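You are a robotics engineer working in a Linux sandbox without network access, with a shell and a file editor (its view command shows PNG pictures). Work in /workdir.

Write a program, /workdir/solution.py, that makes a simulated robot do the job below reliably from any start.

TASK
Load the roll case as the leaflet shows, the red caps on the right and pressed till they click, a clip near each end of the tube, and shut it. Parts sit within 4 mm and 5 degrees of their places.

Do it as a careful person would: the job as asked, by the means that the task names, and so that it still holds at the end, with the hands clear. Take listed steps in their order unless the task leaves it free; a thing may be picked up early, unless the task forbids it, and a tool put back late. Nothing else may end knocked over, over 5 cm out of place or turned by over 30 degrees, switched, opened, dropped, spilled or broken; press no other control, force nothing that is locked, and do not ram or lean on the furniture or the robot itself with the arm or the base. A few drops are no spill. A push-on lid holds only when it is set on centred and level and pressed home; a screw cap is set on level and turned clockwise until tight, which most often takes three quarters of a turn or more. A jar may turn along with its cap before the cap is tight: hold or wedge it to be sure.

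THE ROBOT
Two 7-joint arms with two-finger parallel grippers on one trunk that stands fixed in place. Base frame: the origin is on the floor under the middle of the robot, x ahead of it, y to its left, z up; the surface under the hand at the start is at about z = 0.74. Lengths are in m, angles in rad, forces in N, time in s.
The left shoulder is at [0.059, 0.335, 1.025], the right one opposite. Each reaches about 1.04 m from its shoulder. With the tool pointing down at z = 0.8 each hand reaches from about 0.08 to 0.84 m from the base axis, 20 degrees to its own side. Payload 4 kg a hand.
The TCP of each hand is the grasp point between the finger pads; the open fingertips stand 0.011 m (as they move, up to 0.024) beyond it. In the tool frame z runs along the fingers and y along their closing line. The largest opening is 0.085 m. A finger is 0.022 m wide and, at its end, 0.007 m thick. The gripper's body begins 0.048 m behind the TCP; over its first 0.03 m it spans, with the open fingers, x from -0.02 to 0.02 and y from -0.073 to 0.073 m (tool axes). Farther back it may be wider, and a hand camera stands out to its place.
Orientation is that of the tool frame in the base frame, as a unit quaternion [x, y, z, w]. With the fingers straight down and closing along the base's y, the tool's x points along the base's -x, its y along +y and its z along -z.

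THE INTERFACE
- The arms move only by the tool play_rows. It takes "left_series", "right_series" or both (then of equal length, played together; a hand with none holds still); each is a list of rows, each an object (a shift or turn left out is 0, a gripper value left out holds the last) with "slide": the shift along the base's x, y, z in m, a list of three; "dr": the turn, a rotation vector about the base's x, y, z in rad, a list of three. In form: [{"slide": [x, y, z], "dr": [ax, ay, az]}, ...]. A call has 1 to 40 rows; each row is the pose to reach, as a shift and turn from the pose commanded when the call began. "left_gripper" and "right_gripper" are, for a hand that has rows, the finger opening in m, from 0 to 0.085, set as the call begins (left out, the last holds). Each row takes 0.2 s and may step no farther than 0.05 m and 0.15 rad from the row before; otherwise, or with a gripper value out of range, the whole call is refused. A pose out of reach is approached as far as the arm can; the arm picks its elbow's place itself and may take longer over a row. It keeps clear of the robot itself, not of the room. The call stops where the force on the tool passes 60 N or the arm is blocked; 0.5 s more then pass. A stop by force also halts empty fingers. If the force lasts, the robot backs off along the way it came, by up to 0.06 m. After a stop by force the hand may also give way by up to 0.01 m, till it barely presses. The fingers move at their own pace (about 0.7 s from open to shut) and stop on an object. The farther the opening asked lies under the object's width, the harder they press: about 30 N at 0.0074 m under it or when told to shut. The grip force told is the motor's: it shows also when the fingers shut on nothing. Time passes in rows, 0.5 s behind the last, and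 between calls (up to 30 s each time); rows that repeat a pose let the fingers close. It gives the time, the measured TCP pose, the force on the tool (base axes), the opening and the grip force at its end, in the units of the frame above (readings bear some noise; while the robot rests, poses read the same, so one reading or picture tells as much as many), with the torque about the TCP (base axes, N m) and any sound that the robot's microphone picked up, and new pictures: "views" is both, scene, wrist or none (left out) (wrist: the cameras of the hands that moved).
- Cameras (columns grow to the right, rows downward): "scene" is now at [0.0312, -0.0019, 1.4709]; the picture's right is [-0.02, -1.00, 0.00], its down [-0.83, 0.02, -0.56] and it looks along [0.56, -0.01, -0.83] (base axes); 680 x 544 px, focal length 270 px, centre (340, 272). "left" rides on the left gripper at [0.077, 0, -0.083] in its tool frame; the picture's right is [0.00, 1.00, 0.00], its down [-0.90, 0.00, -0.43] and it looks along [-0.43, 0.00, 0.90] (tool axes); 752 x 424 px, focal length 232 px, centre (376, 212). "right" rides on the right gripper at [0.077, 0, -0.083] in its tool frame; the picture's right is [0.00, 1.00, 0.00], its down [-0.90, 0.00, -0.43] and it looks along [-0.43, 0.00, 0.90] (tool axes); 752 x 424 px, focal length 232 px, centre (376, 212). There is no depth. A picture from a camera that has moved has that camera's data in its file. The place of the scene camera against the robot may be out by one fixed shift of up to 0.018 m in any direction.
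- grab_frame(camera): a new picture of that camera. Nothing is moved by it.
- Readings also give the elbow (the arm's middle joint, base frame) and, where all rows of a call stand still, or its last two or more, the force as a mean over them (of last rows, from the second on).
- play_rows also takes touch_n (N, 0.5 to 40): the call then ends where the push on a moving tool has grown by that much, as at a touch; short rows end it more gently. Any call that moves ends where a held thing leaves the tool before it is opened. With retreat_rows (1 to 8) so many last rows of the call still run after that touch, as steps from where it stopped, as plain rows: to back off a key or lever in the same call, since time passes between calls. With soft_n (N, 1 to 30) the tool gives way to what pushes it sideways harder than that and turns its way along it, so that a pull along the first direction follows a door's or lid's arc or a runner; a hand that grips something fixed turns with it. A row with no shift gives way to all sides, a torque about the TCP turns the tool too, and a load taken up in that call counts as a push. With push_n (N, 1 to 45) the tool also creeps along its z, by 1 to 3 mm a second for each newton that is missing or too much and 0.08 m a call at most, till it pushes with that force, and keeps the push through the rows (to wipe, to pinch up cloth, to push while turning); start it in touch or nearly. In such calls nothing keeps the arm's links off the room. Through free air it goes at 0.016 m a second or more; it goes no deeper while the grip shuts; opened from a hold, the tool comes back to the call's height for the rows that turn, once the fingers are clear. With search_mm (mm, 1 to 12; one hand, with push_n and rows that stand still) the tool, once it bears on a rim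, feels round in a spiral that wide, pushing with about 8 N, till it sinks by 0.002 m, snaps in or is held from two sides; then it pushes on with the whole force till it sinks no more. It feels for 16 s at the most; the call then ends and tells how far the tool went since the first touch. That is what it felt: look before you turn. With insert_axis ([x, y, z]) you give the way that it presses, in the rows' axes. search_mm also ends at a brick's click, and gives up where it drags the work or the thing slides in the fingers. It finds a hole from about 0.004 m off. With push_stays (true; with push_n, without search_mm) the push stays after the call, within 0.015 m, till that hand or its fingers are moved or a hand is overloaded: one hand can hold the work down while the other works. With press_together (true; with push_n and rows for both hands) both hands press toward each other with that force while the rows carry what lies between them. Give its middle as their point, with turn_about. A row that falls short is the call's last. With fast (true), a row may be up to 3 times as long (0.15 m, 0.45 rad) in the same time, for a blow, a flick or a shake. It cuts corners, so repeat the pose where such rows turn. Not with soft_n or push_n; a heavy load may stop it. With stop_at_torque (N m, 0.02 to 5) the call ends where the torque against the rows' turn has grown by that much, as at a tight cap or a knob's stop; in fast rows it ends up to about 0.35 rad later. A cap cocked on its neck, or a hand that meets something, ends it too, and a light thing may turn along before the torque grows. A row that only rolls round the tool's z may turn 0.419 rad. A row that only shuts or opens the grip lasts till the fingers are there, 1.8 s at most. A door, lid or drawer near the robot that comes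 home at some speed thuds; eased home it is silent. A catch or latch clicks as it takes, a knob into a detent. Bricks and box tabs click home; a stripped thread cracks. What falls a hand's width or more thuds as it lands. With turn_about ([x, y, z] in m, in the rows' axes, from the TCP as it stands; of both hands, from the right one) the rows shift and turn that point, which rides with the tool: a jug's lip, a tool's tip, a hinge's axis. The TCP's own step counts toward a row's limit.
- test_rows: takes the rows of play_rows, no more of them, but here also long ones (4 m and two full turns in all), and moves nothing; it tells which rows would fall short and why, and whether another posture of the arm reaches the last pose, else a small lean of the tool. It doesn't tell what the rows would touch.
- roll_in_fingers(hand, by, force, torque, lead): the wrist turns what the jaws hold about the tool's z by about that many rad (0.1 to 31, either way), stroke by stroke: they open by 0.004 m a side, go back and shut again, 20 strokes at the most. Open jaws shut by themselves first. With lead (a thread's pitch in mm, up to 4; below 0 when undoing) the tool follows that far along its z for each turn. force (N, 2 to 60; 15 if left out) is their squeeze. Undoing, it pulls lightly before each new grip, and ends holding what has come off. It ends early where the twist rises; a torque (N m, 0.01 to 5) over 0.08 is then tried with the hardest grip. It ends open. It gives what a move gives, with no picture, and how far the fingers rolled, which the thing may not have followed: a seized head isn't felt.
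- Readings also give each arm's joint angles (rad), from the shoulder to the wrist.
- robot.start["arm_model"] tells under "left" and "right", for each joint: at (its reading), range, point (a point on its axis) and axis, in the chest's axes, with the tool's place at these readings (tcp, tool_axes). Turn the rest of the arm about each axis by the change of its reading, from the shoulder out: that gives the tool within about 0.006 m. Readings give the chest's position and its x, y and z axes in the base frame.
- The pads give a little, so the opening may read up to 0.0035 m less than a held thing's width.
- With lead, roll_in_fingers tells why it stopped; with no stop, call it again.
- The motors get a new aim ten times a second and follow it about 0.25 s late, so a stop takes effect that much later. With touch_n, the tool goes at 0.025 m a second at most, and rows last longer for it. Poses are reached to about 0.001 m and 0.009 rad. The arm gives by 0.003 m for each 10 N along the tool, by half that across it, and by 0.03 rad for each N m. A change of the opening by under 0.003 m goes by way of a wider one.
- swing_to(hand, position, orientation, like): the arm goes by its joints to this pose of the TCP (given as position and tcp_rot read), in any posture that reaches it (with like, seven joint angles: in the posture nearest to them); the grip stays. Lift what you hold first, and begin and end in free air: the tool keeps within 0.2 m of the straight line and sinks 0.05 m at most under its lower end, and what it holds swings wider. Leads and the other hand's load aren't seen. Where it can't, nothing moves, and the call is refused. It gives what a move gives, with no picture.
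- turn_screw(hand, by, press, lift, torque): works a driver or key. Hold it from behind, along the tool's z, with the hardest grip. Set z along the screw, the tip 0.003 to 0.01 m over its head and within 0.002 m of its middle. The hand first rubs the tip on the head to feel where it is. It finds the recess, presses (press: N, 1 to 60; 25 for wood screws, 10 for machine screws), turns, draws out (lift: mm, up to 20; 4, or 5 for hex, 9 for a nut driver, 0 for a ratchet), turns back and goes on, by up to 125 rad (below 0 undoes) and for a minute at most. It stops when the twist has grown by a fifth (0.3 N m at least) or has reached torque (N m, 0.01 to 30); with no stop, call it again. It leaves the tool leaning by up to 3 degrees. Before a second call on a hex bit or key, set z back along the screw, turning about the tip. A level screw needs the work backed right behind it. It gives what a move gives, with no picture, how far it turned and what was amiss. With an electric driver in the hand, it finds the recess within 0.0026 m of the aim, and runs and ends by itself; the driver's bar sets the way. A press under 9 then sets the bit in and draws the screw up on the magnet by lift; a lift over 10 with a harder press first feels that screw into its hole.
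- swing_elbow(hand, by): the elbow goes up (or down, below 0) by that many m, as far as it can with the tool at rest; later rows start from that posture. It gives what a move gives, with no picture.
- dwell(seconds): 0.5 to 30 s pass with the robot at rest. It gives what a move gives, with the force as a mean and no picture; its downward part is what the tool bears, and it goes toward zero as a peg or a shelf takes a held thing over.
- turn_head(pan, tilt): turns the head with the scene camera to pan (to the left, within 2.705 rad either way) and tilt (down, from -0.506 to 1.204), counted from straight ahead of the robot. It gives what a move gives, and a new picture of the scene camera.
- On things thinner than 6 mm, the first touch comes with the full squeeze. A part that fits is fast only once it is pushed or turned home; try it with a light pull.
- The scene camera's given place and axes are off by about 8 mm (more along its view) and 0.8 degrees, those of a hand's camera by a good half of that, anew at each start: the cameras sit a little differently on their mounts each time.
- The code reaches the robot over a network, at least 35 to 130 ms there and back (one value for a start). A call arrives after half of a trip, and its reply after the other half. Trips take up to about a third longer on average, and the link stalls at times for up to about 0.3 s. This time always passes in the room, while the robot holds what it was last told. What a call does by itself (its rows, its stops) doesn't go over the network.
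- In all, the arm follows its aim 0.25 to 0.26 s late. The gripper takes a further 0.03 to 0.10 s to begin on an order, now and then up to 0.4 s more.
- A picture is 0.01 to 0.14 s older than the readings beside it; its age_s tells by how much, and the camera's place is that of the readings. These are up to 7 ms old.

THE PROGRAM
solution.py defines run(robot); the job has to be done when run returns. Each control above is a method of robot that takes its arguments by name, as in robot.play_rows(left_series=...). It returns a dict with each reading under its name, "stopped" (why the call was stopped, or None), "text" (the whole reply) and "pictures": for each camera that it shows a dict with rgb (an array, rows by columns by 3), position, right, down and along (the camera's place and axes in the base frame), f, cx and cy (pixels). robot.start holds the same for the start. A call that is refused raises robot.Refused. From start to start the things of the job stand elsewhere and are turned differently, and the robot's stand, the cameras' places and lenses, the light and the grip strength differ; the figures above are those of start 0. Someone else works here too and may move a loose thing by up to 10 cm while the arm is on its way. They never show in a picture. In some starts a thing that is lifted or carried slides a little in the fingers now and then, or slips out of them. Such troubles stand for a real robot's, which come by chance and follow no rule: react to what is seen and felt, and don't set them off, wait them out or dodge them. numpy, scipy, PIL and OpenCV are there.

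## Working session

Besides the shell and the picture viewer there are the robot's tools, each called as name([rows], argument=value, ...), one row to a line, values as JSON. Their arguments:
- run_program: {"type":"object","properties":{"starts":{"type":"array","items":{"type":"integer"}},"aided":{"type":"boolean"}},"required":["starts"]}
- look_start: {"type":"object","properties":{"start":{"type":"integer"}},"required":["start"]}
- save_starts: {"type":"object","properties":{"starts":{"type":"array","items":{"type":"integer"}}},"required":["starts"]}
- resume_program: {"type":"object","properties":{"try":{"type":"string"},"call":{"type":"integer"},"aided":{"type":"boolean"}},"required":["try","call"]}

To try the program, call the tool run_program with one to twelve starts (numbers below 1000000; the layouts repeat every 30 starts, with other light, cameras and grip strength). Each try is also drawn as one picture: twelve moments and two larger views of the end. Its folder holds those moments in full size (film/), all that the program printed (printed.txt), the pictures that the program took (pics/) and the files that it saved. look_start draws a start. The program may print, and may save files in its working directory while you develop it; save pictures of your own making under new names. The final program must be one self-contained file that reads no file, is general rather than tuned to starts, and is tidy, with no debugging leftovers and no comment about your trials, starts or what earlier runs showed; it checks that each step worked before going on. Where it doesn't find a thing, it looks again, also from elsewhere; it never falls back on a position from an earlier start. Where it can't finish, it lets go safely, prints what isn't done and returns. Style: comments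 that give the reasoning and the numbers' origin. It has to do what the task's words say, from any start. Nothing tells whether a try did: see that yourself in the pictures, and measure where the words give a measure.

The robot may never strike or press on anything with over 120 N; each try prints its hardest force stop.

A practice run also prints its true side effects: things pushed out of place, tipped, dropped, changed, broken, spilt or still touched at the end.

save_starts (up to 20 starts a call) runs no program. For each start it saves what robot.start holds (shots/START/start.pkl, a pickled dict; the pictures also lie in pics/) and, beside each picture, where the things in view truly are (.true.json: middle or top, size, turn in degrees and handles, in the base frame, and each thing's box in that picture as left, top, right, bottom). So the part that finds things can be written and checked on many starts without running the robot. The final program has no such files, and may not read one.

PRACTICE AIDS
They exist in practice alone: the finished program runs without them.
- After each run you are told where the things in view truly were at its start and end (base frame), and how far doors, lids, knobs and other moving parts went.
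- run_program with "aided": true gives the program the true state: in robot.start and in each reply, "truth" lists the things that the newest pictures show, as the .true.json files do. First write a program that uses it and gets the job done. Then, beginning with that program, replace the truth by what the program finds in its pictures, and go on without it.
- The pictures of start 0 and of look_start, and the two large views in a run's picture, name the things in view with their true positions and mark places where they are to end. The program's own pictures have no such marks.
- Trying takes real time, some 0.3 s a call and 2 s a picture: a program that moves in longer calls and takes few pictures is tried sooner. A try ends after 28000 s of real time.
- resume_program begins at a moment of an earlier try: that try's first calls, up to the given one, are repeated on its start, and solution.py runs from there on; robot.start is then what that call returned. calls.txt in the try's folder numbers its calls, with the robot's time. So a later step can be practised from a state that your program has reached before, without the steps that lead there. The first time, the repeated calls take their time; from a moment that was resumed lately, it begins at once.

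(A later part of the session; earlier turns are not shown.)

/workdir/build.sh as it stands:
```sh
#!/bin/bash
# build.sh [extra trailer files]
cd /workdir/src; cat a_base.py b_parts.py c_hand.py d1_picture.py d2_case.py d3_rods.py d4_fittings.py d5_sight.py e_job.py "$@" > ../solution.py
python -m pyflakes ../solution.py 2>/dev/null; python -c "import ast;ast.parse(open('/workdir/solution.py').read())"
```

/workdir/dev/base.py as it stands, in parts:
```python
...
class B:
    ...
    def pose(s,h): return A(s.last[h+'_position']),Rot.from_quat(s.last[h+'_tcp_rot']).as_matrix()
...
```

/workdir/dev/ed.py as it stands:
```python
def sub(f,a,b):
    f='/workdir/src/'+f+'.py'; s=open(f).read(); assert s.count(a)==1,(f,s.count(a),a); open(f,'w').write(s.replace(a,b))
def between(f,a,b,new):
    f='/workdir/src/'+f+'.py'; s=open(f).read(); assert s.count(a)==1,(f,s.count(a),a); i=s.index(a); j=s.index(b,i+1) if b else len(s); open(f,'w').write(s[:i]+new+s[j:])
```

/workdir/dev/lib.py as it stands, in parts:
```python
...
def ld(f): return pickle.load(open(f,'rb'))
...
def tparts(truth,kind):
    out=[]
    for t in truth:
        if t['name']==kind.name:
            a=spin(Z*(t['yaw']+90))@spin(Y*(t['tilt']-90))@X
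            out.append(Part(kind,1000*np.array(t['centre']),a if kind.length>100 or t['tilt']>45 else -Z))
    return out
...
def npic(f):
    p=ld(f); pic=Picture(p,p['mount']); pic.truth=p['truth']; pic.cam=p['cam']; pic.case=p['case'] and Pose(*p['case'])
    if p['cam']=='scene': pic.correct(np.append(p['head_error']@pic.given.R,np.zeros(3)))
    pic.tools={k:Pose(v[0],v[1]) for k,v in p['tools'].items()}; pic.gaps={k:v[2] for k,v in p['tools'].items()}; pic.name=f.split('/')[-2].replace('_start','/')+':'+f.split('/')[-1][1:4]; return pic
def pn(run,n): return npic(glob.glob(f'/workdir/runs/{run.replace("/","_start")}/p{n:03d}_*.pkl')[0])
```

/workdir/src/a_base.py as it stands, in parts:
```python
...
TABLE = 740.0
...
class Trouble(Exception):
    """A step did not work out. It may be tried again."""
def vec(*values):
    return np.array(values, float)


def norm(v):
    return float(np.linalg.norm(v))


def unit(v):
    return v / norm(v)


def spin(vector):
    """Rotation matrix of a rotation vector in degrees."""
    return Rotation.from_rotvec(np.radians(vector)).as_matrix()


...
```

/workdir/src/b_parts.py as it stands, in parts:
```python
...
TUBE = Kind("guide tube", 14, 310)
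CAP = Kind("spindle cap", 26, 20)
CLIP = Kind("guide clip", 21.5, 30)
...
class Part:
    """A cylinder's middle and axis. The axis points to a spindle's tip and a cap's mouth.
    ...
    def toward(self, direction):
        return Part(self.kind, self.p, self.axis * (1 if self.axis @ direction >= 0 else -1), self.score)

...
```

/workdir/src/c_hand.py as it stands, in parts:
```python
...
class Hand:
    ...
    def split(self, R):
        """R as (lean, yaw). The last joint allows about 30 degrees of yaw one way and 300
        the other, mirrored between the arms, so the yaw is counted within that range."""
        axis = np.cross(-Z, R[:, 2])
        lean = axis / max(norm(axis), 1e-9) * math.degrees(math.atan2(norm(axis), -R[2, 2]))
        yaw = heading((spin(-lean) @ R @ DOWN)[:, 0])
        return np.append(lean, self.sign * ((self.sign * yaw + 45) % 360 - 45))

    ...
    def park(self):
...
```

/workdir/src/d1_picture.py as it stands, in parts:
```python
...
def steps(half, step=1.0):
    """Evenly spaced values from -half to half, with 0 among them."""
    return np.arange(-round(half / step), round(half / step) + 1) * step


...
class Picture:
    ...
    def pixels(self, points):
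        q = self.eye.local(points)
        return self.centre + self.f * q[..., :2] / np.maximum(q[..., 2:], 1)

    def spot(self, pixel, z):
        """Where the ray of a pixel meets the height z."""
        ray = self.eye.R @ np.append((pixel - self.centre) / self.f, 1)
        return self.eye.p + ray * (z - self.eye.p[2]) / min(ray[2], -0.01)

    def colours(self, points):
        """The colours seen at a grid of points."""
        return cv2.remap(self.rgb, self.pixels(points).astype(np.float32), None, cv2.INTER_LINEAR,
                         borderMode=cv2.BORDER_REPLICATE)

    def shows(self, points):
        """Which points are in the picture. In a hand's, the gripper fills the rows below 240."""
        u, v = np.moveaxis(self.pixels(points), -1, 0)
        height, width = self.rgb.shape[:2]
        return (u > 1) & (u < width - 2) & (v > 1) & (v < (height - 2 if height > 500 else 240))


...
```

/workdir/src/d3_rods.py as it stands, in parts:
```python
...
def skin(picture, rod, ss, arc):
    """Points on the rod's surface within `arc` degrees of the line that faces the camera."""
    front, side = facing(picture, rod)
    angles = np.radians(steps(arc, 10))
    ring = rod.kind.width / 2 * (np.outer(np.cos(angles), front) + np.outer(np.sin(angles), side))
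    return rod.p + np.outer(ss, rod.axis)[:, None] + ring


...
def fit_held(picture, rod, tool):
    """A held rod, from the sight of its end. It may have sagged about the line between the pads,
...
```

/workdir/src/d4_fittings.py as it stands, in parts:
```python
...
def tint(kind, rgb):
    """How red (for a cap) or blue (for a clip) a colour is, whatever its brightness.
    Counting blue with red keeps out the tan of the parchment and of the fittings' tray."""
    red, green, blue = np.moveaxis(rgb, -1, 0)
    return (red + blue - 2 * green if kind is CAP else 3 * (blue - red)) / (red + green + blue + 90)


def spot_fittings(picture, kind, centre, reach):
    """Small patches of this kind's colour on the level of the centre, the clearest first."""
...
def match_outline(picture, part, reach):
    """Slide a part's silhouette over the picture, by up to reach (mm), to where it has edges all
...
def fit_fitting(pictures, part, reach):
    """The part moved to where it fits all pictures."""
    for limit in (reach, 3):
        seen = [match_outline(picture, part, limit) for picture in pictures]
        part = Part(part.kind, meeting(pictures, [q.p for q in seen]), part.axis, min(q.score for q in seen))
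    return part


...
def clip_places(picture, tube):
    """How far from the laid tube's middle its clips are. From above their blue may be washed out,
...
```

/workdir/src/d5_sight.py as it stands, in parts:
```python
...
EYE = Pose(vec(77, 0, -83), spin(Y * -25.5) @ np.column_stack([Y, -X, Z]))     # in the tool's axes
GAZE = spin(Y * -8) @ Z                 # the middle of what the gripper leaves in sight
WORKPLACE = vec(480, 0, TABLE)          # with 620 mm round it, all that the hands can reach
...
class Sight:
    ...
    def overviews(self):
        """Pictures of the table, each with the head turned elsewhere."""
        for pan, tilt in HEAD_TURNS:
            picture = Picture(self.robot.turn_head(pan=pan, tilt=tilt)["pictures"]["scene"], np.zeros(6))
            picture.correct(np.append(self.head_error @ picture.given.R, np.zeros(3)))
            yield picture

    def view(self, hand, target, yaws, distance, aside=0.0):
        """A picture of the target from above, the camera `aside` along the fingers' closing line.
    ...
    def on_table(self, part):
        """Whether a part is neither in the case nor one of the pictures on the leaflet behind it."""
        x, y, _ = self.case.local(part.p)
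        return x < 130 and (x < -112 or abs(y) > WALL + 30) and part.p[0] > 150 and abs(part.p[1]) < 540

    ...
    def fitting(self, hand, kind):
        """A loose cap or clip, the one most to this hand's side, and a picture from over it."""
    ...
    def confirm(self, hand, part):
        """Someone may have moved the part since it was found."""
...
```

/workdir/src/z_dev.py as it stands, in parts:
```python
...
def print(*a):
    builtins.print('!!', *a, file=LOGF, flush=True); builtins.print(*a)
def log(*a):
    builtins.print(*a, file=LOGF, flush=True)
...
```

View /workdir/dev/a.png

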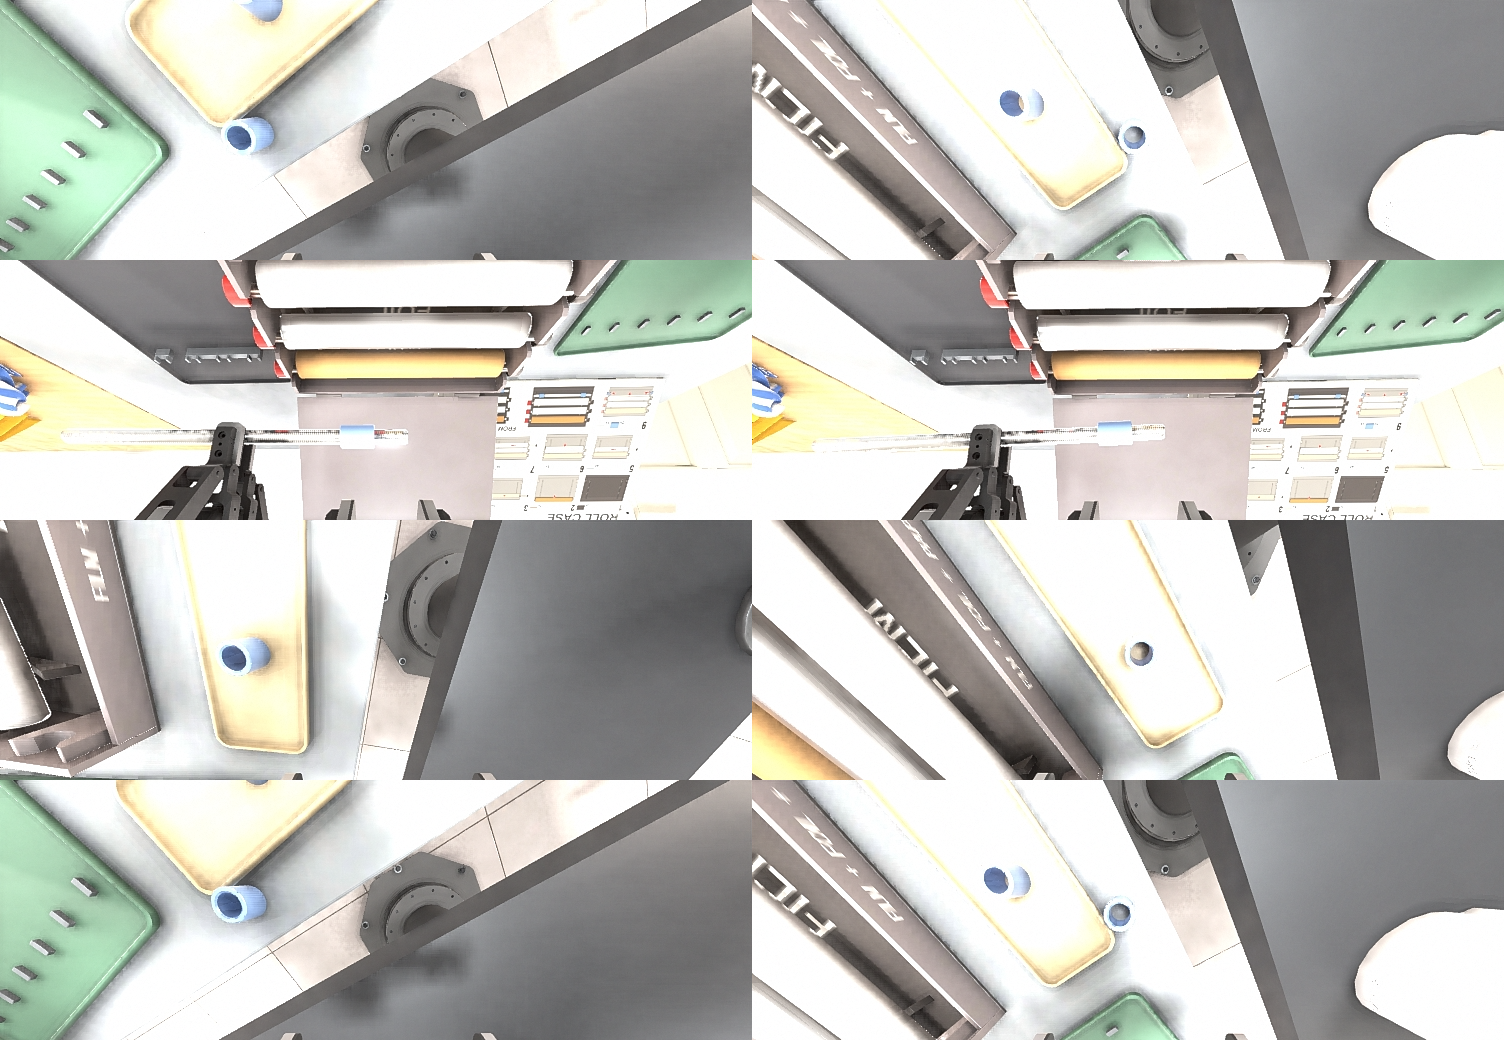

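```bash
cd /workdir; sed -n 1473,1497p runs/045_start103/log.txt | cut -c1-330; cat > dev/t39.py <<'EOF'
exec(open('/workdir/dev/lib.py').read())
for a,b in ((84,85),(86,87),(89,90),(91,92),(94,95),(101,102),(104,105),(107,108),(111,112),(146,147)):
    s,t=pn('045/103',a),pn('045/103',b)
    cl=[c for c in tparts(t.truth,CLIP)+tparts(s.truth,CLIP) if c.p[2]<770]
    if not cl: print(a,b,'none'); continue
    c=min(cl,key=lambda c:norm(t.pixels(c.p)-(376,140)))
    sp=lambda p:[round(float(q.score),2) for q in spot_fittings(p,CLIP,c.p,70) if norm(q.p-c.p)<15]
    print(a,b,c.p,c.axis,'spot',sp(s),sp(t),'outline',[(round(float(m.score),2),round(norm(m.p-c.p),1)) for m in (match_outline(p,c,3) for p in (s,t))])
EOF
python dev/t39.py
```

```text
  pic 145 scene fitting
l #1473  1780.4 [ 400.  602. 1069.] F[-0.1, 0.4, -0.3] g84.6 q[-1.4, 0.8, -1.7, 1.4, 0.8, 1.8, 3.1] s66
l #1475  1782.1 [ 325.  428. 1016.] F[-0.7, -0.1, 0.1] g84.6 q[-1.6, 0.5, -1.8, 2.0, 0.5, 1.3, 2.2] s39
l #1476  1783.1 [294. 359. 996.] F[-0.9, -0.1, -0.2] g84.6 q[-1.7, 0.3, -1.9, 2.1, 0.4, 1.2, 1.8] s25
l #1477 swing_elbow 1784.7 [294. 359. 996.] F[0.4, 0.5, 0.0] g84.6 q[-1.5, 0.6, -2.0, 2.1, 0.5, 1.3, 1.5] s46
l #1478  1785.7 [266. 287. 974.] F[-0.2, -0.4, 0.0] g84.6 q[-1.5, 0.4, -2.0, 2.2, 0.4, 1.1, 1.2] s27
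l #1479 swing_elbow 1787.3 [267. 287. 974.] F[-0.1, -0.5, -0.8] g84.6 q[-1.2, 0.6, -2.0, 2.2, 0.6, 1.3, 0.9] s47
l #1480  1788.1 [252. 252. 963.] F[-0.1, -0.1, 0.3] g84.6 q[-1.2, 0.5, -2.0, 2.2, 0.5, 1.1, 0.7] s35
l #1481  1789.1 [222. 181. 942.] F[0.1, -1.0, 0.5] g84.6 q[-0.9, 0.2, -1.8, 2.3, 0.2, 0.9, 0.5] s12
l #1482 swing_elbow 1791.3 [223. 181. 941.] F[-0.1, -0.6, 0.4] g84.6 q[-0.6, 0.6, -1.9, 2.3, 0.6, 1.2, -0.1] s47
l #1483  1792.5 [207. 145. 842.] F[-0.2, -0.6, 0.4] g84.6 q[-0.0, 0.6, -1.2, 2.4, 0.9, 0.7, -0.5] s35
  pic 146 left fittingnear
l #1485  1793.6 [208. 147. 933.] F[-1.1, -0.4, 0.2] g84.6 q[-0.4, 0.5, -1.7, 2.3, 0.6, 1.0, -0.2] s37
l #1487  1795.5 [342. 156. 892.] F[-1.3, -0.8, -0.4] g84.6 q[-0.4, 0.9, -1.6, 2.1, 1.0, 1.3, 0.5] s61
l #1488  1796.2 [340. 156. 852.] F[0.4, -0.4, 0.7] g84.6 q[-0.3, 1.0, -1.5, 2.1, 1.1, 1.2, 0.4] s61
  pic 147 left fittingnear
l #1490  1797.3 [342. 156. 931.] F[0.5, 0.9, -0.2] g84.6 q[-0.4, 0.9, -1.7, 2.0, 0.9, 1.4, 0.5] s62
l #1492  1799.2 [438. -90. 928.] F[0.3, 0.2, -0.3] g84.6 q[0.2, 1.0, -1.3, 1.4, 1.0, 1.3, 0.2] s57
l #1493  1801.1 [ 509. -247.  896.] F[-0.7, -0.1, 0.3] g84.6 q[0.5, 1.1, -1.1, 1.0, 1.1, 1.2, 0.0] s59 stops so far: 1, the hardest at 60 N stopped in row 6 (left hand): the force on the tool passed its limit at 60 N (the readings are from after the stop) (hand on the other arm); the comma
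l #1494  1803.6 [483. -36. 965.] F[0.4, -0.4, 0.2] g84.6 q[0.0, 0.9, -1.3, 1.5, 0.9, 1.2, 0.0] s55 stops so far: 1, the hardest at 60 N
l #1495  1805.0 [460. 133. 991.] F[0.2, -1.1, -0.1] g84.6 q[-0.5, 0.8, -1.5, 1.7, 0.8, 1.3, 0.2] s56 stops so far: 1, the hardest at 60 N
l #1496  1807.0 [ 444.  259. 1011.] F[0.6, -0.1, 0.8] g84.6 q[-0.8, 0.8, -1.7, 1.8, 0.8, 1.4, 0.4] s59 stops so far: 1, the hardest at 60 N
l #1497  1808.1 [ 428.  388. 1035.] F[0.3, -0.9, -1.0] g84.6 q[-1.1, 0.8, -1.8, 1.7, 0.8, 1.6, 0.7] s68 stops so far: 1, the hardest at 60 N
l #1498  1809.3 [ 412.  516. 1056.] F[0.2, 0.1, 0.0] g84.6 q[-1.3, 0.9, -1.9, 1.6, 0.9, 1.8, 1.0] s76 stops so far: 1, the hardest at 60 N
l #1499 swing_elbow 1810.9 [ 413.  515. 1056.] F[-0.4, 0.1, 0.6] g84.6 q[-1.4, 0.6, -1.5, 1.6, 0.6, 1.5, 1.3] s46 stops so far: 1, the hardest at 60 N
84 85 [256. 162. 755.] [-0. -0. -1.] spot [0.49] [0.22] outline [(0.96, 0.3), (0.78, 3.8)]
86 87 [311. 106. 759.] [-0. -0. -1.] spot [0.35] [0.07] outline [(0.96, 0.4), (0.57, 4.0)]
89 90 [256. 162. 755.] [-0. -0. -1.] spot [0.48] [0.21] outline [(0.92, 0.2), (0.77, 3.4)]
91 92 [311. 106. 759.] [-0. -0. -1.] spot [0.48] [0.06] outline [(0.56, 0.4), (0.63, 3.9)]
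94 95 [256. 162. 755.] [-0. -0. -1.] spot [0.47] [0.24] outline [(1.16, 0.4), (0.88, 3.0)]
101 102 [311. 106. 759.] [-0. -0. -1.] spot [0.35] [0.07] outline [(0.94, 0.2), (0.63, 3.4)]
104 105 [311. 106. 759.] [-0. -0. -1.] spot [0.44] [0.07] outline [(0.63, 0.0), (0.64, 3.6)]
107 108 [311. 106. 759.] [-0. -0. -1.] spot [0.53] [] outline [(0.7, 0.8), (0.54, 3.4)]
111 112 [311. 106. 759.] [-0. -0. -1.] spot [0.36] [] outline [(0.98, 0.4), (0.57, 3.8)]
146 147 [311. 106. 759.] [-0. -0. -1.] spot [0.36] [] outline [(0.9, 0.4), (0.57, 4.0)]
```

```bash
cd /workdir; for d in runs/045_start* runs/037_start*; do echo $d $(grep -c "pic .* fittingnear" $d/log.txt) $(grep -c "pic .* rodamong" $d/log.txt) $(grep "SEE fitting" $d/log.txt | awk '{print $NF}' | tr '\n' ' '); done; grep -nE "^STEP|^!!|SEE (held|bears|fitting|rod)|pic |stopped" runs/045_start242/log.txt | awk '/fit_tube/{f=1} f' | head -50 | cut -c1-170
```

```text
runs/045_start103 58 24 1.06 1.11 1.07 0.85 0.94
runs/045_start107 10 14 1.0 0.99 1.05 1.17 1.21
runs/045_start206 10 14 1.15 1.09 1.09 1.12 1.22
runs/045_start211 10 14 1.02 1.0 1.03 1.0 1.16
runs/045_start239 10 14 1.04 1.1 1.13 1.19 1.24
runs/045_start241 12 14 1.13 1.14 1.13 1.21 0.96 1.14
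runs/045_start242 10 14 1.16 1.17 1.22 1.17 1.18
runs/045_start254 10 14 1.2 1.11 1.12 0.99 1.13
runs/045_start256 10 14 1.16 1.14 1.12 1.26 1.23
runs/045_start292 16 14 1.02 1.0 1.01 1.06 1.19
runs/045_start303 12 14 1.17 1.06 1.09 1.05 1.15
runs/045_start306 10 14 1.13 1.16 1.25 1.19 1.19
runs/037_start81 10 14 1.12 1.17 1.14 1.1 1.23
runs/037_start86 16 14 1.15 1.17 1.16 1.04 1.19
runs/037_start89 10 14 1.07 1.19 1.17 1.11 1.18
runs/037_start91 12 14 1.2 1.22 1.22 1.19 1.05 1.16
runs/037_start92 10 14 1.11 1.09 1.18 1.22 1.16
runs/037_start93 16 14 1.12 1.07 1.07 1.19 1.25
runs/037_start94 10 14 1.21 1.1 1.08 1.08 1.26
runs/037_start95 12 14 1.14 1.11 1.05 1.0 1.23 1.24
runs/037_start96 16 14 1.09 1.1 1.08 1.07 1.21
runs/037_start97 16 14 1.17 1.09 1.12 1.0 1.12
runs/037_start98 10 14 1.1 1.07 1.07 1.12 1.23
runs/037_start99 10 14 1.13 1.13 1.14 1.06 1.19
911:STEP fit_tube # 898
912:  pic 81 scene rod
916:  pic 82 right rodamong
921:  pic 83 right rodamong
922:SEE rod guide tube [ 452.3 -351.8  764. ] err [0.3 0.2 0. ] 6.3
927:  pic 84 right confirm
931:STEP fit_clip -1 # 919
952:  pic 85 left heldrod
953:SEE held guide tube [ 2.1 -0.  14.6] [ 2.3 -0.  13.3] tilt -0.1 err [-0.3  0.3 -1.2]
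964:SEE bears False true []
967:  pic 86 scene fitting
981:  pic 87 left fittingnear
987:  pic 88 left fittingnear
988:SEE fitting guide clip [255.2 125.8 759.3] [-0. -0. -1.] err [ 0.2 -0.2  0.3] 1.17
993:  pic 89 left confirm
1010:l #1000  1286.4 [470.  46. 922.] F[0.6, 1.2, -0.1] g21.8 q[-0.8, 1.8, -1.4, 1.9, 0.1, 0.5, 1.7] s93 HOLD ide clip [-0.4  0.2 17.5] t90 stopped in row 6 (left hand): 
1027:  pic 90 left heldrod
1028:SEE held guide tube [ 2.3 -0.  13.3] [ 2.2 -0.  15. ] tilt 0.6 err [ 0.4 -0.2  0.8]
1040:SEE bears False true []
1075:  pic 91 left heldrod
1076:SEE held guide tube [ 2.2 -0.  15. ] [ 2.3 -0.  13.7] tilt 1.3 err [-0.2  0.3 -0.5]
1087:SEE bears True true [113.8]
1088:STEP fit_clip 1 # 1076
1108:  pic 92 left heldrod
1109:SEE held guide tube [ 2.3 -0.  13.7] [ 3.4 -0.  13.9] tilt 1.5 err [ 0.3  0.1 -0.9]
1120:SEE bears False true [-115.4]
1123:  pic 93 scene fitting
1132:  pic 94 left fittingnear
1137:  pic 95 left fittingnear
1138:SEE fitting guide clip [255.7  80.  758.5] [-0. -0. -1.] err [ 0.7  0.  -0.5] 1.18
1143:  pic 96 left confirm
1185:  pic 97 left heldrod
1186:SEE held guide tube [ 3.4 -0.  13.9] [ 3.1 -0.  13.8] tilt 1.4 err [ 0.8  0.3 -0.8]
1198:SEE bears True true [-114.8, 114.3]
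1199:STEP lay_tube 0 # 1187
1202:  pic 98 scene checkcase
1210:r #1196  1522.8 [353.  48. 808.] F[1.0, -0.7, -0.8] g13.5 q[0.3, 1.0, -1.1, 1.7, 1.0, 1.1, -0.2] s50 HOLD ide tube [ 2.7  0.1 14.6] t90 stopped in row 1 (right hand)
1214:r #1200  1528.6 [353.  56. 822.] F[-0.3, 0.4, 0.5] g5.5 q[0.3, 1.0, -1.1, 1.7, 1.0, 1.1, -0.2] s50 stopped in row 11 (right hand): the force on the tool changed by a
1217:STEP place_clips # 1202
1223:  pic 99 right laid
1241:  pic 100 right laid
1259:  pic 101 right laid
1269:  pic 102 scene followcase
1272:STEP centre_rolls # 1251
1279:  pic 103 right laid
1283:  pic 104 right laid
1287:  pic 105 right laid
1294:r #1273  1615.8 [394.  16. 808.] F[-0.7, -0.4, 0.7] g28.8 q[0.4, 0.9, -1.0, 1.9, 1.4, 1.1, -0.6] s46 stopped in row 1 (right hand): the force on the tool changed by 
1304:  pic 106 right laid
1308:  pic 107 right laid
```

```bash
cd /workdir; cat > dev/t40.py <<'EOF'
exec(open('/workdir/dev/lib.py').read())
rows=[]
for d in sorted(glob.glob('/workdir/runs/045_start*')+glob.glob('/workdir/runs/03[678]_start*')):
    L=open(d+'/log.txt').read().split('\n')
    n=None;held=None
    for l in L:
        if 'heldrod' in l: n=int(l.split()[1])
        if l.startswith('SEE bears'):
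            pic=npic(glob.glob(f'{d}/p{n:03d}_*.pkl')[0])
            T=tparts(pic.truth,TUBE)
            if not T: continue
            tool=pic.tools['right']
            t=T[0].toward(Y); g=Part(TUBE,t.p,tool.R[:,0]).toward(Y)
            f=fit_held(pic,g,tool)
            if f.score<3.3: continue
            cl=[(c.p-f.p)@f.axis for c in tparts(pic.truth,CLIP) if norm(np.cross(c.p-f.p,f.axis))<12]
            true=any(c>30 for c in cl)
            ss=steps(170); pts=skin(pic,Part(CLIP,f.p,f.axis),ss,70)
            rows.append((pic.name,true,pic.colours(pts),pic.shows(pts)))
pickle.dump(rows,open('/workdir/dev/bears.pkl','wb')); print(len(rows))
EOF
time python dev/t40.py
```

```text
205
real	1m18.848s
user	1m17.335s
sys	0m0.720s
```

```bash
cd /workdir; cat > dev/t41.py <<'EOF'
exec(open('/workdir/dev/lib.py').read())
rows=ld('/workdir/dev/bears.pkl'); ss=steps(170)
def stat(blue,sh):
    v=np.sort((blue-np.median(blue))[sh&(ss>30)])[::-1]
    return v[18]
V={'arc30':lambda c:tint(CLIP,c[:,4:11].mean(1)),
   'arc50':lambda c:tint(CLIP,c[:,2:13].mean(1)),
   'arc70':lambda c:tint(CLIP,c.mean(1)),
   'p75':lambda c:np.percentile(tint(CLIP,c),75,axis=1),
   'p75s':lambda c:np.percentile(tint(CLIP,ndimage.uniform_filter1d(c,5,axis=0)),75,axis=1),
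   'p85s':lambda c:np.percentile(tint(CLIP,ndimage.uniform_filter1d(c,5,axis=0)),85,axis=1),}
for k,f in V.items():
    r=[(round(float(stat(f(c),s.all(1))),3),n,t) for n,t,c,s in rows]
    print(k,'\n  yes',[x[:2] for x in sorted(x for x in r if x[2])[:5]],'\n  no',[x[:2] for x in sorted(x for x in r if not x[2])[-5:]])
EOF
python dev/t41.py
```

```text
arc30 
  yes [(0.047, '045/103:144'), (0.063, '045/103:097'), (0.07, '045/103:154'), (0.135, '045/103:098'), (0.249, '037/86:102')] 
  no [(0.046, '036/85:082'), (0.05, '045/103:082'), (0.05, '045/242:090'), (0.05, '045/256:082'), (0.06, '045/239:088')]
arc50 
  yes [(0.094, '045/103:097'), (0.097, '045/103:144'), (0.138, '045/103:154'), (0.196, '045/103:098'), (0.236, '037/86:102')] 
  no [(0.055, '036/85:082'), (0.057, '038/101:102'), (0.063, '037/92:082'), (0.079, '038/106:097'), (0.082, '045/256:082')]
arc70 
  yes [(0.142, '045/103:097'), (0.146, '045/103:144'), (0.17, '045/103:154'), (0.222, '045/103:098'), (0.224, '037/86:102')] 
  no [(0.064, '038/102:103'), (0.066, '037/92:082'), (0.069, '045/103:099'), (0.075, '045/256:082'), (0.084, '038/106:097')]
p75 
  yes [(0.104, '045/103:144'), (0.134, '045/103:097'), (0.279, '045/103:154'), (0.318, '036/70:096'), (0.328, '038/100:110')] 
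  no [(0.057, '045/103:109'), (0.061, '038/102:097'), (0.062, '038/102:103'), (0.066, '045/292:088'), (0.076, '045/256:082')]
p75s 
  yes [(0.103, '045/103:144'), (0.135, '045/103:097'), (0.274, '045/103:154'), (0.318, '036/70:096'), (0.327, '038/100:110')] 
  no [(0.058, '038/102:103'), (0.058, '045/103:109'), (0.06, '038/102:097'), (0.067, '045/292:088'), (0.076, '045/256:082')]
p85s 
  yes [(0.27, '045/103:097'), (0.281, '045/103:144'), (0.31, '036/70:096'), (0.312, '036/70:090'), (0.32, '045/239:093')] 
  no [(0.06, '038/102:103'), (0.063, '045/256:088'), (0.065, '038/102:097'), (0.069, '045/292:088'), (0.085, '045/256:082')]
```

```bash
cd /workdir; cat > dev/e1.py <<'EOF'
exec(open('/workdir/dev/ed.py').read())
between('d4_fittings','def bears_clip(','def clip_places(','''def find_fitting(pictures, rough):
    """The cap or clip nearest to a rough place, standing or lying. It has no score if there is none."""
    kind = rough.kind
    near = [part for part in spot_fittings(pictures[0], kind, rough.p, 70) if part.score > 0.09]
    if not near:
        return Part(kind, rough.p, -Z)
    x, y, _ = min(near, key=lambda part: norm(part.p - rough.p)).p
    guesses = [Part(kind, vec(x, y, TABLE + 2 + kind.length / 2), -Z)]
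    guesses += [Part(kind, vec(x, y, TABLE + 2 + kind.width / 2), spin(Z * yaw) @ X) for yaw in range(0, 180, 6)]
    part = max((match_outline(pictures[0], guess, 5) for guess in guesses), key=lambda part: part.score)
    axes = [part.axis]
    if part.axis[2] == 0:                   # what lies may lean on the tray's rim, by some 15 degrees
        axes = [unit(spin(Z * yaw) @ part.axis + Z * slope) for yaw in (0, -4, 4) for slope in (0, -0.27, 0.27)]
    return max((fit_fitting(pictures, Part(kind, part.p, axis), 5) for axis in axes), key=lambda part: part.score)


def bears_clip(picture, tube):
    """Whether a blue stretch, more than half a clip long, is on the end the tube's axis points to.
    Glare may leave only one flank of it blue."""
    ss = steps(170)
    points = skin(picture, Part(CLIP, tube.p, tube.axis), ss, 70)
    blue = np.percentile(tint(CLIP, cv2.blur(picture.colours(points), (1, 5))), 85, axis=1)
    return np.sum((blue > np.median(blue) + 0.17) & picture.shows(points).all(1) & (ss > 30)) > CLIP.length * 0.6


''')
between('d5_sight','    def fitting(self, hand, kind):','    def confirm(','''    def fitting(self, hand, kind):
        """A loose cap or clip, the one most to this hand's side, and a picture from over it.
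        What the head sees near a hand that holds something is on that thing, not on the table."""
        busy = [other.pose.p for other in (self.left, self.right) if other.trail]
        for least, turn, picture in zip((0.17, 0.14, 0.1), (0, 40, -40), self.overviews()):
            rough = [part for part in spot_fittings(picture, kind, WORKPLACE + Z * 15, 560)
                     if part.score > least and self.on_table(part)
                     and all(norm(picture.spot(picture.pixels(part.p), p[2]) - p) > 190 for p in busy)]
            for part in sorted(rough[:3], key=lambda part: -part.p[1] * hand.sign):
                try:
                    return self.fitting_near(hand, part, turn)
                except Trouble:
                    continue
            hand.park()
        raise Trouble(f"no {kind.name} is in sight")

    def fitting_near(self, hand, rough, turn):
        yaws = [(yaw + turn) * hand.sign for yaw in (60, 100, 20, 150, 200)]
        slanted = self.view(hand, rough.p, yaws, 170, 100 * hand.sign)
        top = self.view(hand, rough.p, yaws, 180)
        # Glare may hide it from straight above; the slanted view alone then has to be the clearer.
        for pictures, least in (((top, slanted), 0.8), ((slanted,), 0.88)):
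            part = find_fitting(pictures, rough)
            if part.score > least:
                return part, top
        raise Trouble(f"this is no {rough.kind.name}")

''')
EOF
python dev/e1.py; cat > dev/t42.py <<'EOF'
exec(open('/workdir/dev/lib.py').read())
import re
for d in sorted(glob.glob('/workdir/runs/045_start*')+glob.glob('/workdir/runs/03[78]_start*')):
    L=open(d+'/log.txt').read().split('\n'); kind=CAP; ns=[]
    for l in L:
        if l.startswith('STEP fit_'): kind=CLIP
        if 'scene fitting' in l: ns=[]
        if 'fittingnear' in l:
            ns.append(int(l.split()[1]))
            if len(ns)==2:
                s,t=[npic(glob.glob(f'{d}/p{n:03d}_*.pkl')[0]) for n in ns]; ns=[]
                gaze=t.eye.p+t.eye.R@(EYE.R.T@GAZE)*180
                rough=Part(kind,vec(gaze[0],gaze[1],TABLE+15),-Z)
                T=tparts(t.truth,kind)+tparts(s.truth,kind)
                out=[]
                for pics in ((t,s),(s,)):
                    q=find_fitting(pics,rough)
                    c=min(T,key=lambda c:norm(c.p-q.p)) if T else None
                    e=(q.p-c.p) if c else np.full(3,999.)
                    ang=math.degrees(math.acos(min(1,abs(q.axis@c.axis)))) if c else 99
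                    out.append((round(float(q.score),2),e.round(1),round(ang)))
                bad=lambda o,th:(o[0]>th and (norm(o[1][:2])>2.5 or abs(o[1][2])>4.5 or o[2]>20))
                if out[0][0]<0.9 or bad(out[0],0.8) or bad(out[1],0.88): print(t.name,kind.name[-4:],*out,'BAD0'*int(bad(out[0],0.8)),'BAD1'*int(bad(out[1],0.88)),flush=True)
EOF
time python dev/t42.py
```

```text
037/86:071  cap (0.41, array([ -6.4,  -1.6, -19.6]), 83) (0.88, array([ 19. ,  10.4, -29. ]), 17)  
037/86:079  cap (0.38, array([ -4.6,  -2.3, -19.6]), 82) (0.88, array([ 15.9,  11.3, -29. ]), 76)  
037/86:081  cap (0.46, array([ -7.2,  -0.7, -19.2]), 83) (0.88, array([ 14.3,  12. , -29. ]), 77)  
037/89:062  cap (1.07, array([-0.5,  0.5,  1.3]), 0) (1.22, array([ 0.7,  2.5, -2. ]), 0)  BAD1
037/92:085 clip (1.22, array([ 0.3,  0.4, -2. ]), 0) (0.95, array([ 1.2, -1.4, -6.3]), 75)  BAD1
037/93:071  cap (0.32, array([-16.2,   8.5, -30.3]), 15) (0.83, array([ 13.4,  13.9, -29. ]), 79)  
037/93:079  cap (0.35, array([ -8.3,  -0.2, -17. ]), 85) (0.82, array([ 13.4,  14.1, -29. ]), 79)  
037/93:081  cap (0.35, array([ -8.5,   0.1, -18.3]), 89) (0.84, array([ 13.4,  14.4, -29. ]), 79)  
037/95:079  cap (1.0, array([-0.1,  0.7,  1. ]), 0) (1.18, array([ 2. ,  1.7, -2. ]), 0)  BAD1
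037/95:090 clip (1.23, array([ 0.9,  0.1, -0.3]), 0) (1.1, array([ 3.7, -4.3, -6.3]), 75)  BAD1
037/96:101  cap (0.36, array([ -8.2,   1.3, -16.2]), 83) (0.83, array([ 13.9,  15.2, -29. ]), 77)  
037/96:109  cap (0.42, array([  1.5,   2.8, -20.1]), 83) (0.71, array([ 17.1,  15.4, -29. ]), 5)  
037/96:111  cap (0.34, array([ -6.4,   1.1, -20.2]), 87) (0.83, array([ 13.7,  16.2, -29. ]), 77)  
037/97:068  cap (0.28, array([ -8.5,   2.7, -18.6]), 86) (0.83, array([ 14.2,  10.9, -29. ]), 78)  
037/97:076  cap (0.29, array([ -8.8,   2.9, -18.9]), 86) (0.84, array([ 14.8,  11.1, -29. ]), 78)  
037/97:078  cap (0.28, array([ -7.8,   2.8, -19.1]), 84) (0.84, array([ 15.3,  10.9, -29. ]), 76)  
037/98:091 clip (1.23, array([-0.6,  0.3,  0.9]), 0) (1.01, array([ 5. , -1.2, -6.3]), 75)  BAD1
037/99:091 clip (1.2, array([ 0.5, -0.6,  0.9]), 0) (1.2, array([ 2.4, -0.9, -2. ]), 0)  BAD1
038/100:102 clip (1.17, array([ 1. , -0.5, -0.7]), 0) (0.99, array([ 4.6, -4.1, -6.2]), 75)  BAD1
038/101:072  cap (1.18, array([-1. ,  0.4, -1. ]), 0) (1.02, array([-2.8, -1.3,  2. ]), 0)  BAD1
038/105:100 clip (0.0, array([ 3.7,  6.1, -4. ]), 0) (1.18, array([ 2. , -1.8, -2. ]), 0)  BAD1
038/105:106 clip (1.19, array([ 0.7, -0.1,  0.4]), 0) (1.19, array([ 1.9, -1.7, -2. ]), 0)  BAD1
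038/108:089  cap (0.49, array([  1.5,   1.7, -19.7]), 84) (0.84, array([ 13.6,   8.2, -29. ]), 81)  
038/108:092  cap (0.34, array([ -7. ,   1.2, -19.9]), 89) (0.84, array([ 14.5,   8.5, -29. ]), 83)  
038/108:094  cap (0.39, array([ -9.1,   1.6, -18.1]), 88) (0.84, array([ 14. ,   7.9, -29. ]), 80)  
038/108:099  cap (0.5, array([  1.4,   1.6, -19.7]), 84) (0.87, array([ 13.8,   8.6, -29. ]), 83)  
038/108:102  cap (0.41, array([ -5.9,   1.6, -20.4]), 89) (0.85, array([ 14. ,   8.1, -29. ]), 83)  
038/108:104  cap (0.36, array([ -9. ,   1.2, -18.4]), 90) (0.86, array([ 14. ,   8.1, -29. ]), 80)  
038/108:109  cap (0.41, array([ -5.9,   1.2, -20.6]), 85) (0.85, array([ 13.7,   8.1, -29. ]), 83)  
038/108:112  cap (0.42, array([ -6.1,   1.3, -20.3]), 85) (0.88, array([ 13.9,   8.1, -29. ]), 83)  
038/108:114  cap (0.37, array([ -9.1,   1.1, -18.2]), 88) (0.85, array([ 13.8,   7.6, -29. ]), 80)  
038/108:119  cap (0.49, array([  1.3,   1.3, -19.8]), 84) (0.85, array([ 13.5,   8.3, -29. ]), 81)  
038/108:122  cap (0.41, array([ -6.2,   1.9, -20.6]), 85) (0.85, array([ 13.4,   8.1, -29. ]), 83)  
038/108:124  cap (0.41, array([ -9.5,   3.5, -18.4]), 90) (0.84, array([ 13.7,   8. , -29. ]), 80)  
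038/109:095 clip (1.03, array([-0.6,  0.2, -1.1]), 0) (1.0, array([-2.8,  0.3,  2. ]), 0)  BAD1
038/109:106 clip (1.17, array([-0.7, -0.8, -0.5]), 0) (1.06, array([ 4.4, -2.3, -6.3]), 75)  BAD1
045/103:062  cap (1.06, array([ 0.4,  0.8, -1. ]), 0) (0.91, array([-0.8,  3.7,  2. ]), 0)  BAD1
045/103:085 clip (0.71, array([-1.2, -5.2, 11.2]), 0) (0.95, array([-0.5, -0.9,  2. ]), 0)  
045/103:087 clip (0.74, array([ 5.3, -4.2,  4.7]), 90) (0.95, array([ 0.9,  0. , -2. ]), 0)  
045/103:090 clip (0.72, array([ 0.6, -3.8,  8.3]), 0) (0.9, array([-0.5, -0.9,  2. ]), 0)  
045/103:095 clip (0.85, array([ 0.2, -2.5,  4. ]), 0) (1.15, array([-0.7, -1.2,  2. ]), 0) BAD0 
045/103:102 clip (0.0, array([10.1,  0.9, -4. ]), 0) (0.93, array([ 1.3,  0.3, -2. ]), 0)  
045/103:105 clip (0.0, array([16.8,  0.2, -4. ]), 0) (0.76, array([ 7.7, -0.8, -6.2]), 75)  
045/103:108 clip (0.0, array([ 5.2,  4.3, -4. ]), 0) (0.77, array([ 2. , -5.2, -6.2]), 75)  
045/103:112 clip (0.0, array([ 9. ,  1.4, -4. ]), 0) (0.96, array([ 0.8,  0.2, -2. ]), 0)  
045/103:115 clip (0.0, array([15.7,  1.4, -4. ]), 0) (0.71, array([ 7.3, -1. , -6.3]), 90)  
045/103:118 clip (0.55, array([0.6, 3.5, 6. ]), 0) (0.77, array([ 1.6, -6. , -6.3]), 75)  
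045/103:122 clip (0.0, array([ 8. ,  0.8, -4. ]), 0) (0.91, array([-2.6, -1.5, -2. ]), 0)  BAD1
045/103:125 clip (0.0, array([15.4, -1.9, -4. ]), 0) (0.69, array([ 8.3, -0.9, -6.3]), 90)  
045/103:128 clip (0.0, array([ 3.5,  4.1, -4. ]), 0) (0.74, array([ 1.9, -6. , -6.3]), 75)  
045/103:132 clip (0.0, array([ 9.1,  2.4, -4. ]), 0) (0.8, array([ 7.1,  0.3, -6.3]), 75)  
045/103:135 clip (0.0, array([16.5,  2.7, -4. ]), 0) (0.67, array([ 7.7, -0.5, -6.3]), 90)  
045/103:138 clip (0.0, array([ 4.3,  4.4, -4. ]), 0) (0.78, array([ 1.9, -4.9, -6.3]), 75)  
045/103:147 clip (0.0, array([ 7.5,  4. , -4. ]), 0) (0.89, array([ 0.9,  0.1, -2. ]), 0)  
045/103:150 clip (0.0, array([15.4,  1.9, -4. ]), 0) (0.76, array([ 7.7, -0.1, -6.3]), 90)  
045/103:153 clip (0.0, array([ 5.7,  4.8, -4. ]), 0) (0.81, array([ 2. , -5.3, -6.2]), 75)  
045/103:157 clip (0.0, array([12.3,  4. , -4. ]), 0) (0.91, array([ 1.2,  0.1, -2. ]), 0)  
045/103:160 clip (0.0, array([17.2,  2.4, -4. ]), 0) (0.74, array([ 7.5, -0.2, -6.2]), 90)  
045/103:163 clip (0.0, array([ 4.7,  5.2, -4. ]), 0) (0.82, array([ 1.9, -5.2, -6.2]), 75)  
045/103:165 clip (0.0, array([160.5, -59.9,  -4. ]), 0) (0.0, array([160.5, -59.9,  -4. ]), 0)  
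045/103:176 clip (0.0, array([10.2,  2.5, -4. ]), 0) (0.83, array([ 6.3,  0.7, -6.3]), 90)  
045/241:068  cap (1.14, array([1.2, 0.4, 0.5]), 0) (1.24, array([ 2.9,  0.6, -2. ]), 0)  BAD1
045/242:088 clip (1.17, array([ 0.2, -0.2,  0.3]), 0) (1.07, array([ 0.9,  5.8, -6.3]), 75)  BAD1
045/256:085 clip (1.26, array([-0.1,  0.2,  0.2]), 0) (0.97, array([ 4.7, -1.6, -6.2]), 75)  BAD1
045/256:091 clip (1.23, array([-1. ,  0.8,  1.1]), 0) (1.0, array([ 4.4, -1.2, -6.3]), 75)  BAD1
045/292:068  cap (0.35, array([ -4.6,   3.8, -20.7]), 83) (0.81, array([ 17. ,   9.4, -29. ]), 76)  
045/292:076  cap (0.48, array([  5.6,  -0.3, -12.6]), 89) (0.8, array([ 16.7,   8.9, -29. ]), 76)  
045/292:078  cap (0.45, array([  5.1,  -2. , -12.2]), 81) (0.75, array([ 17.8,   8.3, -29. ]), 77)  
045/292:097 clip (1.19, array([ 0.1, -0.6,  0.5]), 0) (1.13, array([ 5.8, -2.9, -6.3]), 75)  BAD1
045/303:074  cap (0.48, array([ -5. ,   1. , -19.9]), 87) (0.78, array([ 14.9,   8.5, -29. ]), 83)  
045/303:093 clip (1.15, array([-0.5, -0. ,  1.1]), 0) (1.02, array([ 5.3, -2. , -6.3]), 75)  BAD1
real	1m53.594s
user	1m51.673s
sys	0m0.752s
```

```bash
cd /workdir; cat > dev/e1.py <<'EOF'
exec(open('/workdir/dev/ed.py').read())
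between('d5_sight','    def fitting(self, hand, kind):','    def confirm(','''    def fitting(self, hand, kind):
        """A loose cap or clip, the one most to this hand's side, and a picture from over it.
        What the head sees near a hand that holds something is on that thing, not on the table."""
        busy = [other.pose.p for other in (self.left, self.right) if other.trail]
        for least, picture in zip((0.17, 0.14, 0.1), self.overviews()):
            rough = [part for part in spot_fittings(picture, kind, WORKPLACE + Z * 15, 560)
                     if part.score > least and self.on_table(part)
                     and all(norm(picture.spot(picture.pixels(part.p), p[2]) - p) > 190 for p in busy)]
            for part in sorted(rough[:3], key=lambda part: -part.p[1] * hand.sign):
                try:
                    return self.fitting_near(hand, part)
                except Trouble:
                    continue
            hand.park()
        raise Trouble(f"no {kind.name} is in sight")

    def fitting_near(self, hand, rough):
        """It takes two views, from places well apart. Glare may hide the part from some sides, so
        more are taken till two show it clearly. One that stays clear of the table is a fitted cap."""
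        pictures = []
        for turn, aside in ((0, 100), (0, 0), (90, 100), (0, -100), (90, -100)):
            yaws = [(yaw + turn) * hand.sign for yaw in (60, 100, 20, 150, 200)]
            pictures.append(self.view(hand, rough.p, yaws, 175, aside * hand.sign))
            for other in pictures[:-1]:
                if norm(other.eye.p - pictures[-1].eye.p) > 50:
                    part = find_fitting((pictures[-1], other), rough)
                    if part.score > 0.88 and part.p[2] < TABLE + 30:
                        return part, pictures[1]
        raise Trouble(f"this is no {rough.kind.name}")

''')
sub('d4_fittings','''    part = max((match_outline(pictures[0], guess, 5) for guess in guesses), key=lambda part: part.score)
''','''    part = max((fit_fitting(pictures, guess, 5) for guess in guesses), key=lambda part: part.score)
''')
sub('d4_fittings','''    axes = [part.axis]
    if part.axis[2] == 0:                   # what lies may lean on the tray's rim, by some 15 degrees
        axes = [unit(spin(Z * yaw) @ part.axis + Z * slope) for yaw in (0, -4, 4) for slope in (0, -0.27, 0.27)]
''','''    if part.axis[2]:
        return part
    # What lies may lean on the tray's rim, by some 15 degrees.
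    axes = [unit(spin(Z * yaw) @ part.axis + Z * slope) for yaw in (0, -4, 4) for slope in (0, -0.27, 0.27)]
''')
EOF
python dev/e1.py; sed -i 's/for pics in ((t,s),(s,)):/for pics in ((t,s),):/; s/if out\[0\]\[0\]<0.9 or.*/if out[0][0]<0.95 and not (out[0][0]<0.6 and out[0][1][2]<-10) or bad(out[0],0.88) or abs(q.axis[2])<0.5 and q.score>0.88: print(t.name,kind.name[-4:],*out,"BAD"*int(bad(out[0],0.88)),round(norm(s.eye.p-t.eye.p)),flush=True)/' dev/t42.py; time python dev/t42.py | grep -v "103:1[0-9][0-9]"
```

```text
037/97:068  cap (0.5, array([-1.2, -0.3, -4.2]), 18)  100
037/97:078  cap (0.54, array([ 0.3,  0.1, -3.8]), 32)  100
038/104:083  cap (0.98, array([-1.6,  0.1,  3.8]), 2)  101
038/104:089  cap (1.12, array([-0.9,  0. ,  1.6]), 2)  99
038/104:095  cap (1.0, array([-0.2,  1.6,  1.6]), 17)  103
038/105:100 clip (0.0, array([ 3.7,  6.1, -4. ]), 0)  117
038/108:109  cap (0.48, array([-1.8,  1.4, -6.8]), 49)  101
038/108:112  cap (0.49, array([-2.6,  2.3, -8.2]), 40)  102
038/108:122  cap (0.53, array([ 0.9,  1.8, -8.7]), 31)  101
038/108:124  cap (0.48, array([-1.6,  2.1, -8.4]), 55)  122
045/103:085 clip (0.7, array([  0.1, -10. ,   7.1]), 75)  69
045/103:087 clip (0.85, array([ 0.4,  1.8, -5.2]), 0)  83
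045/103:090 clip (0.74, array([ 0.5, -3.6,  8. ]), 0)  75
045/103:092 clip (0.87, array([ 0.1,  0.6, -5.3]), 0)  100
045/103:095 clip (0.85, array([ 0.2, -2.4,  4. ]), 0)  75
045/292:076  cap (0.68, array([ 5.4,  2.3, -9.8]), 79)  99
045/292:078  cap (0.57, array([ 1.3, -0.6, -2.8]), 72)  99
real	2m9.501s
user	2m8.841s
sys	0m0.643s
```

```bash
cd /workdir; ./build.sh z_dev.py
```

```text
(no output)
```

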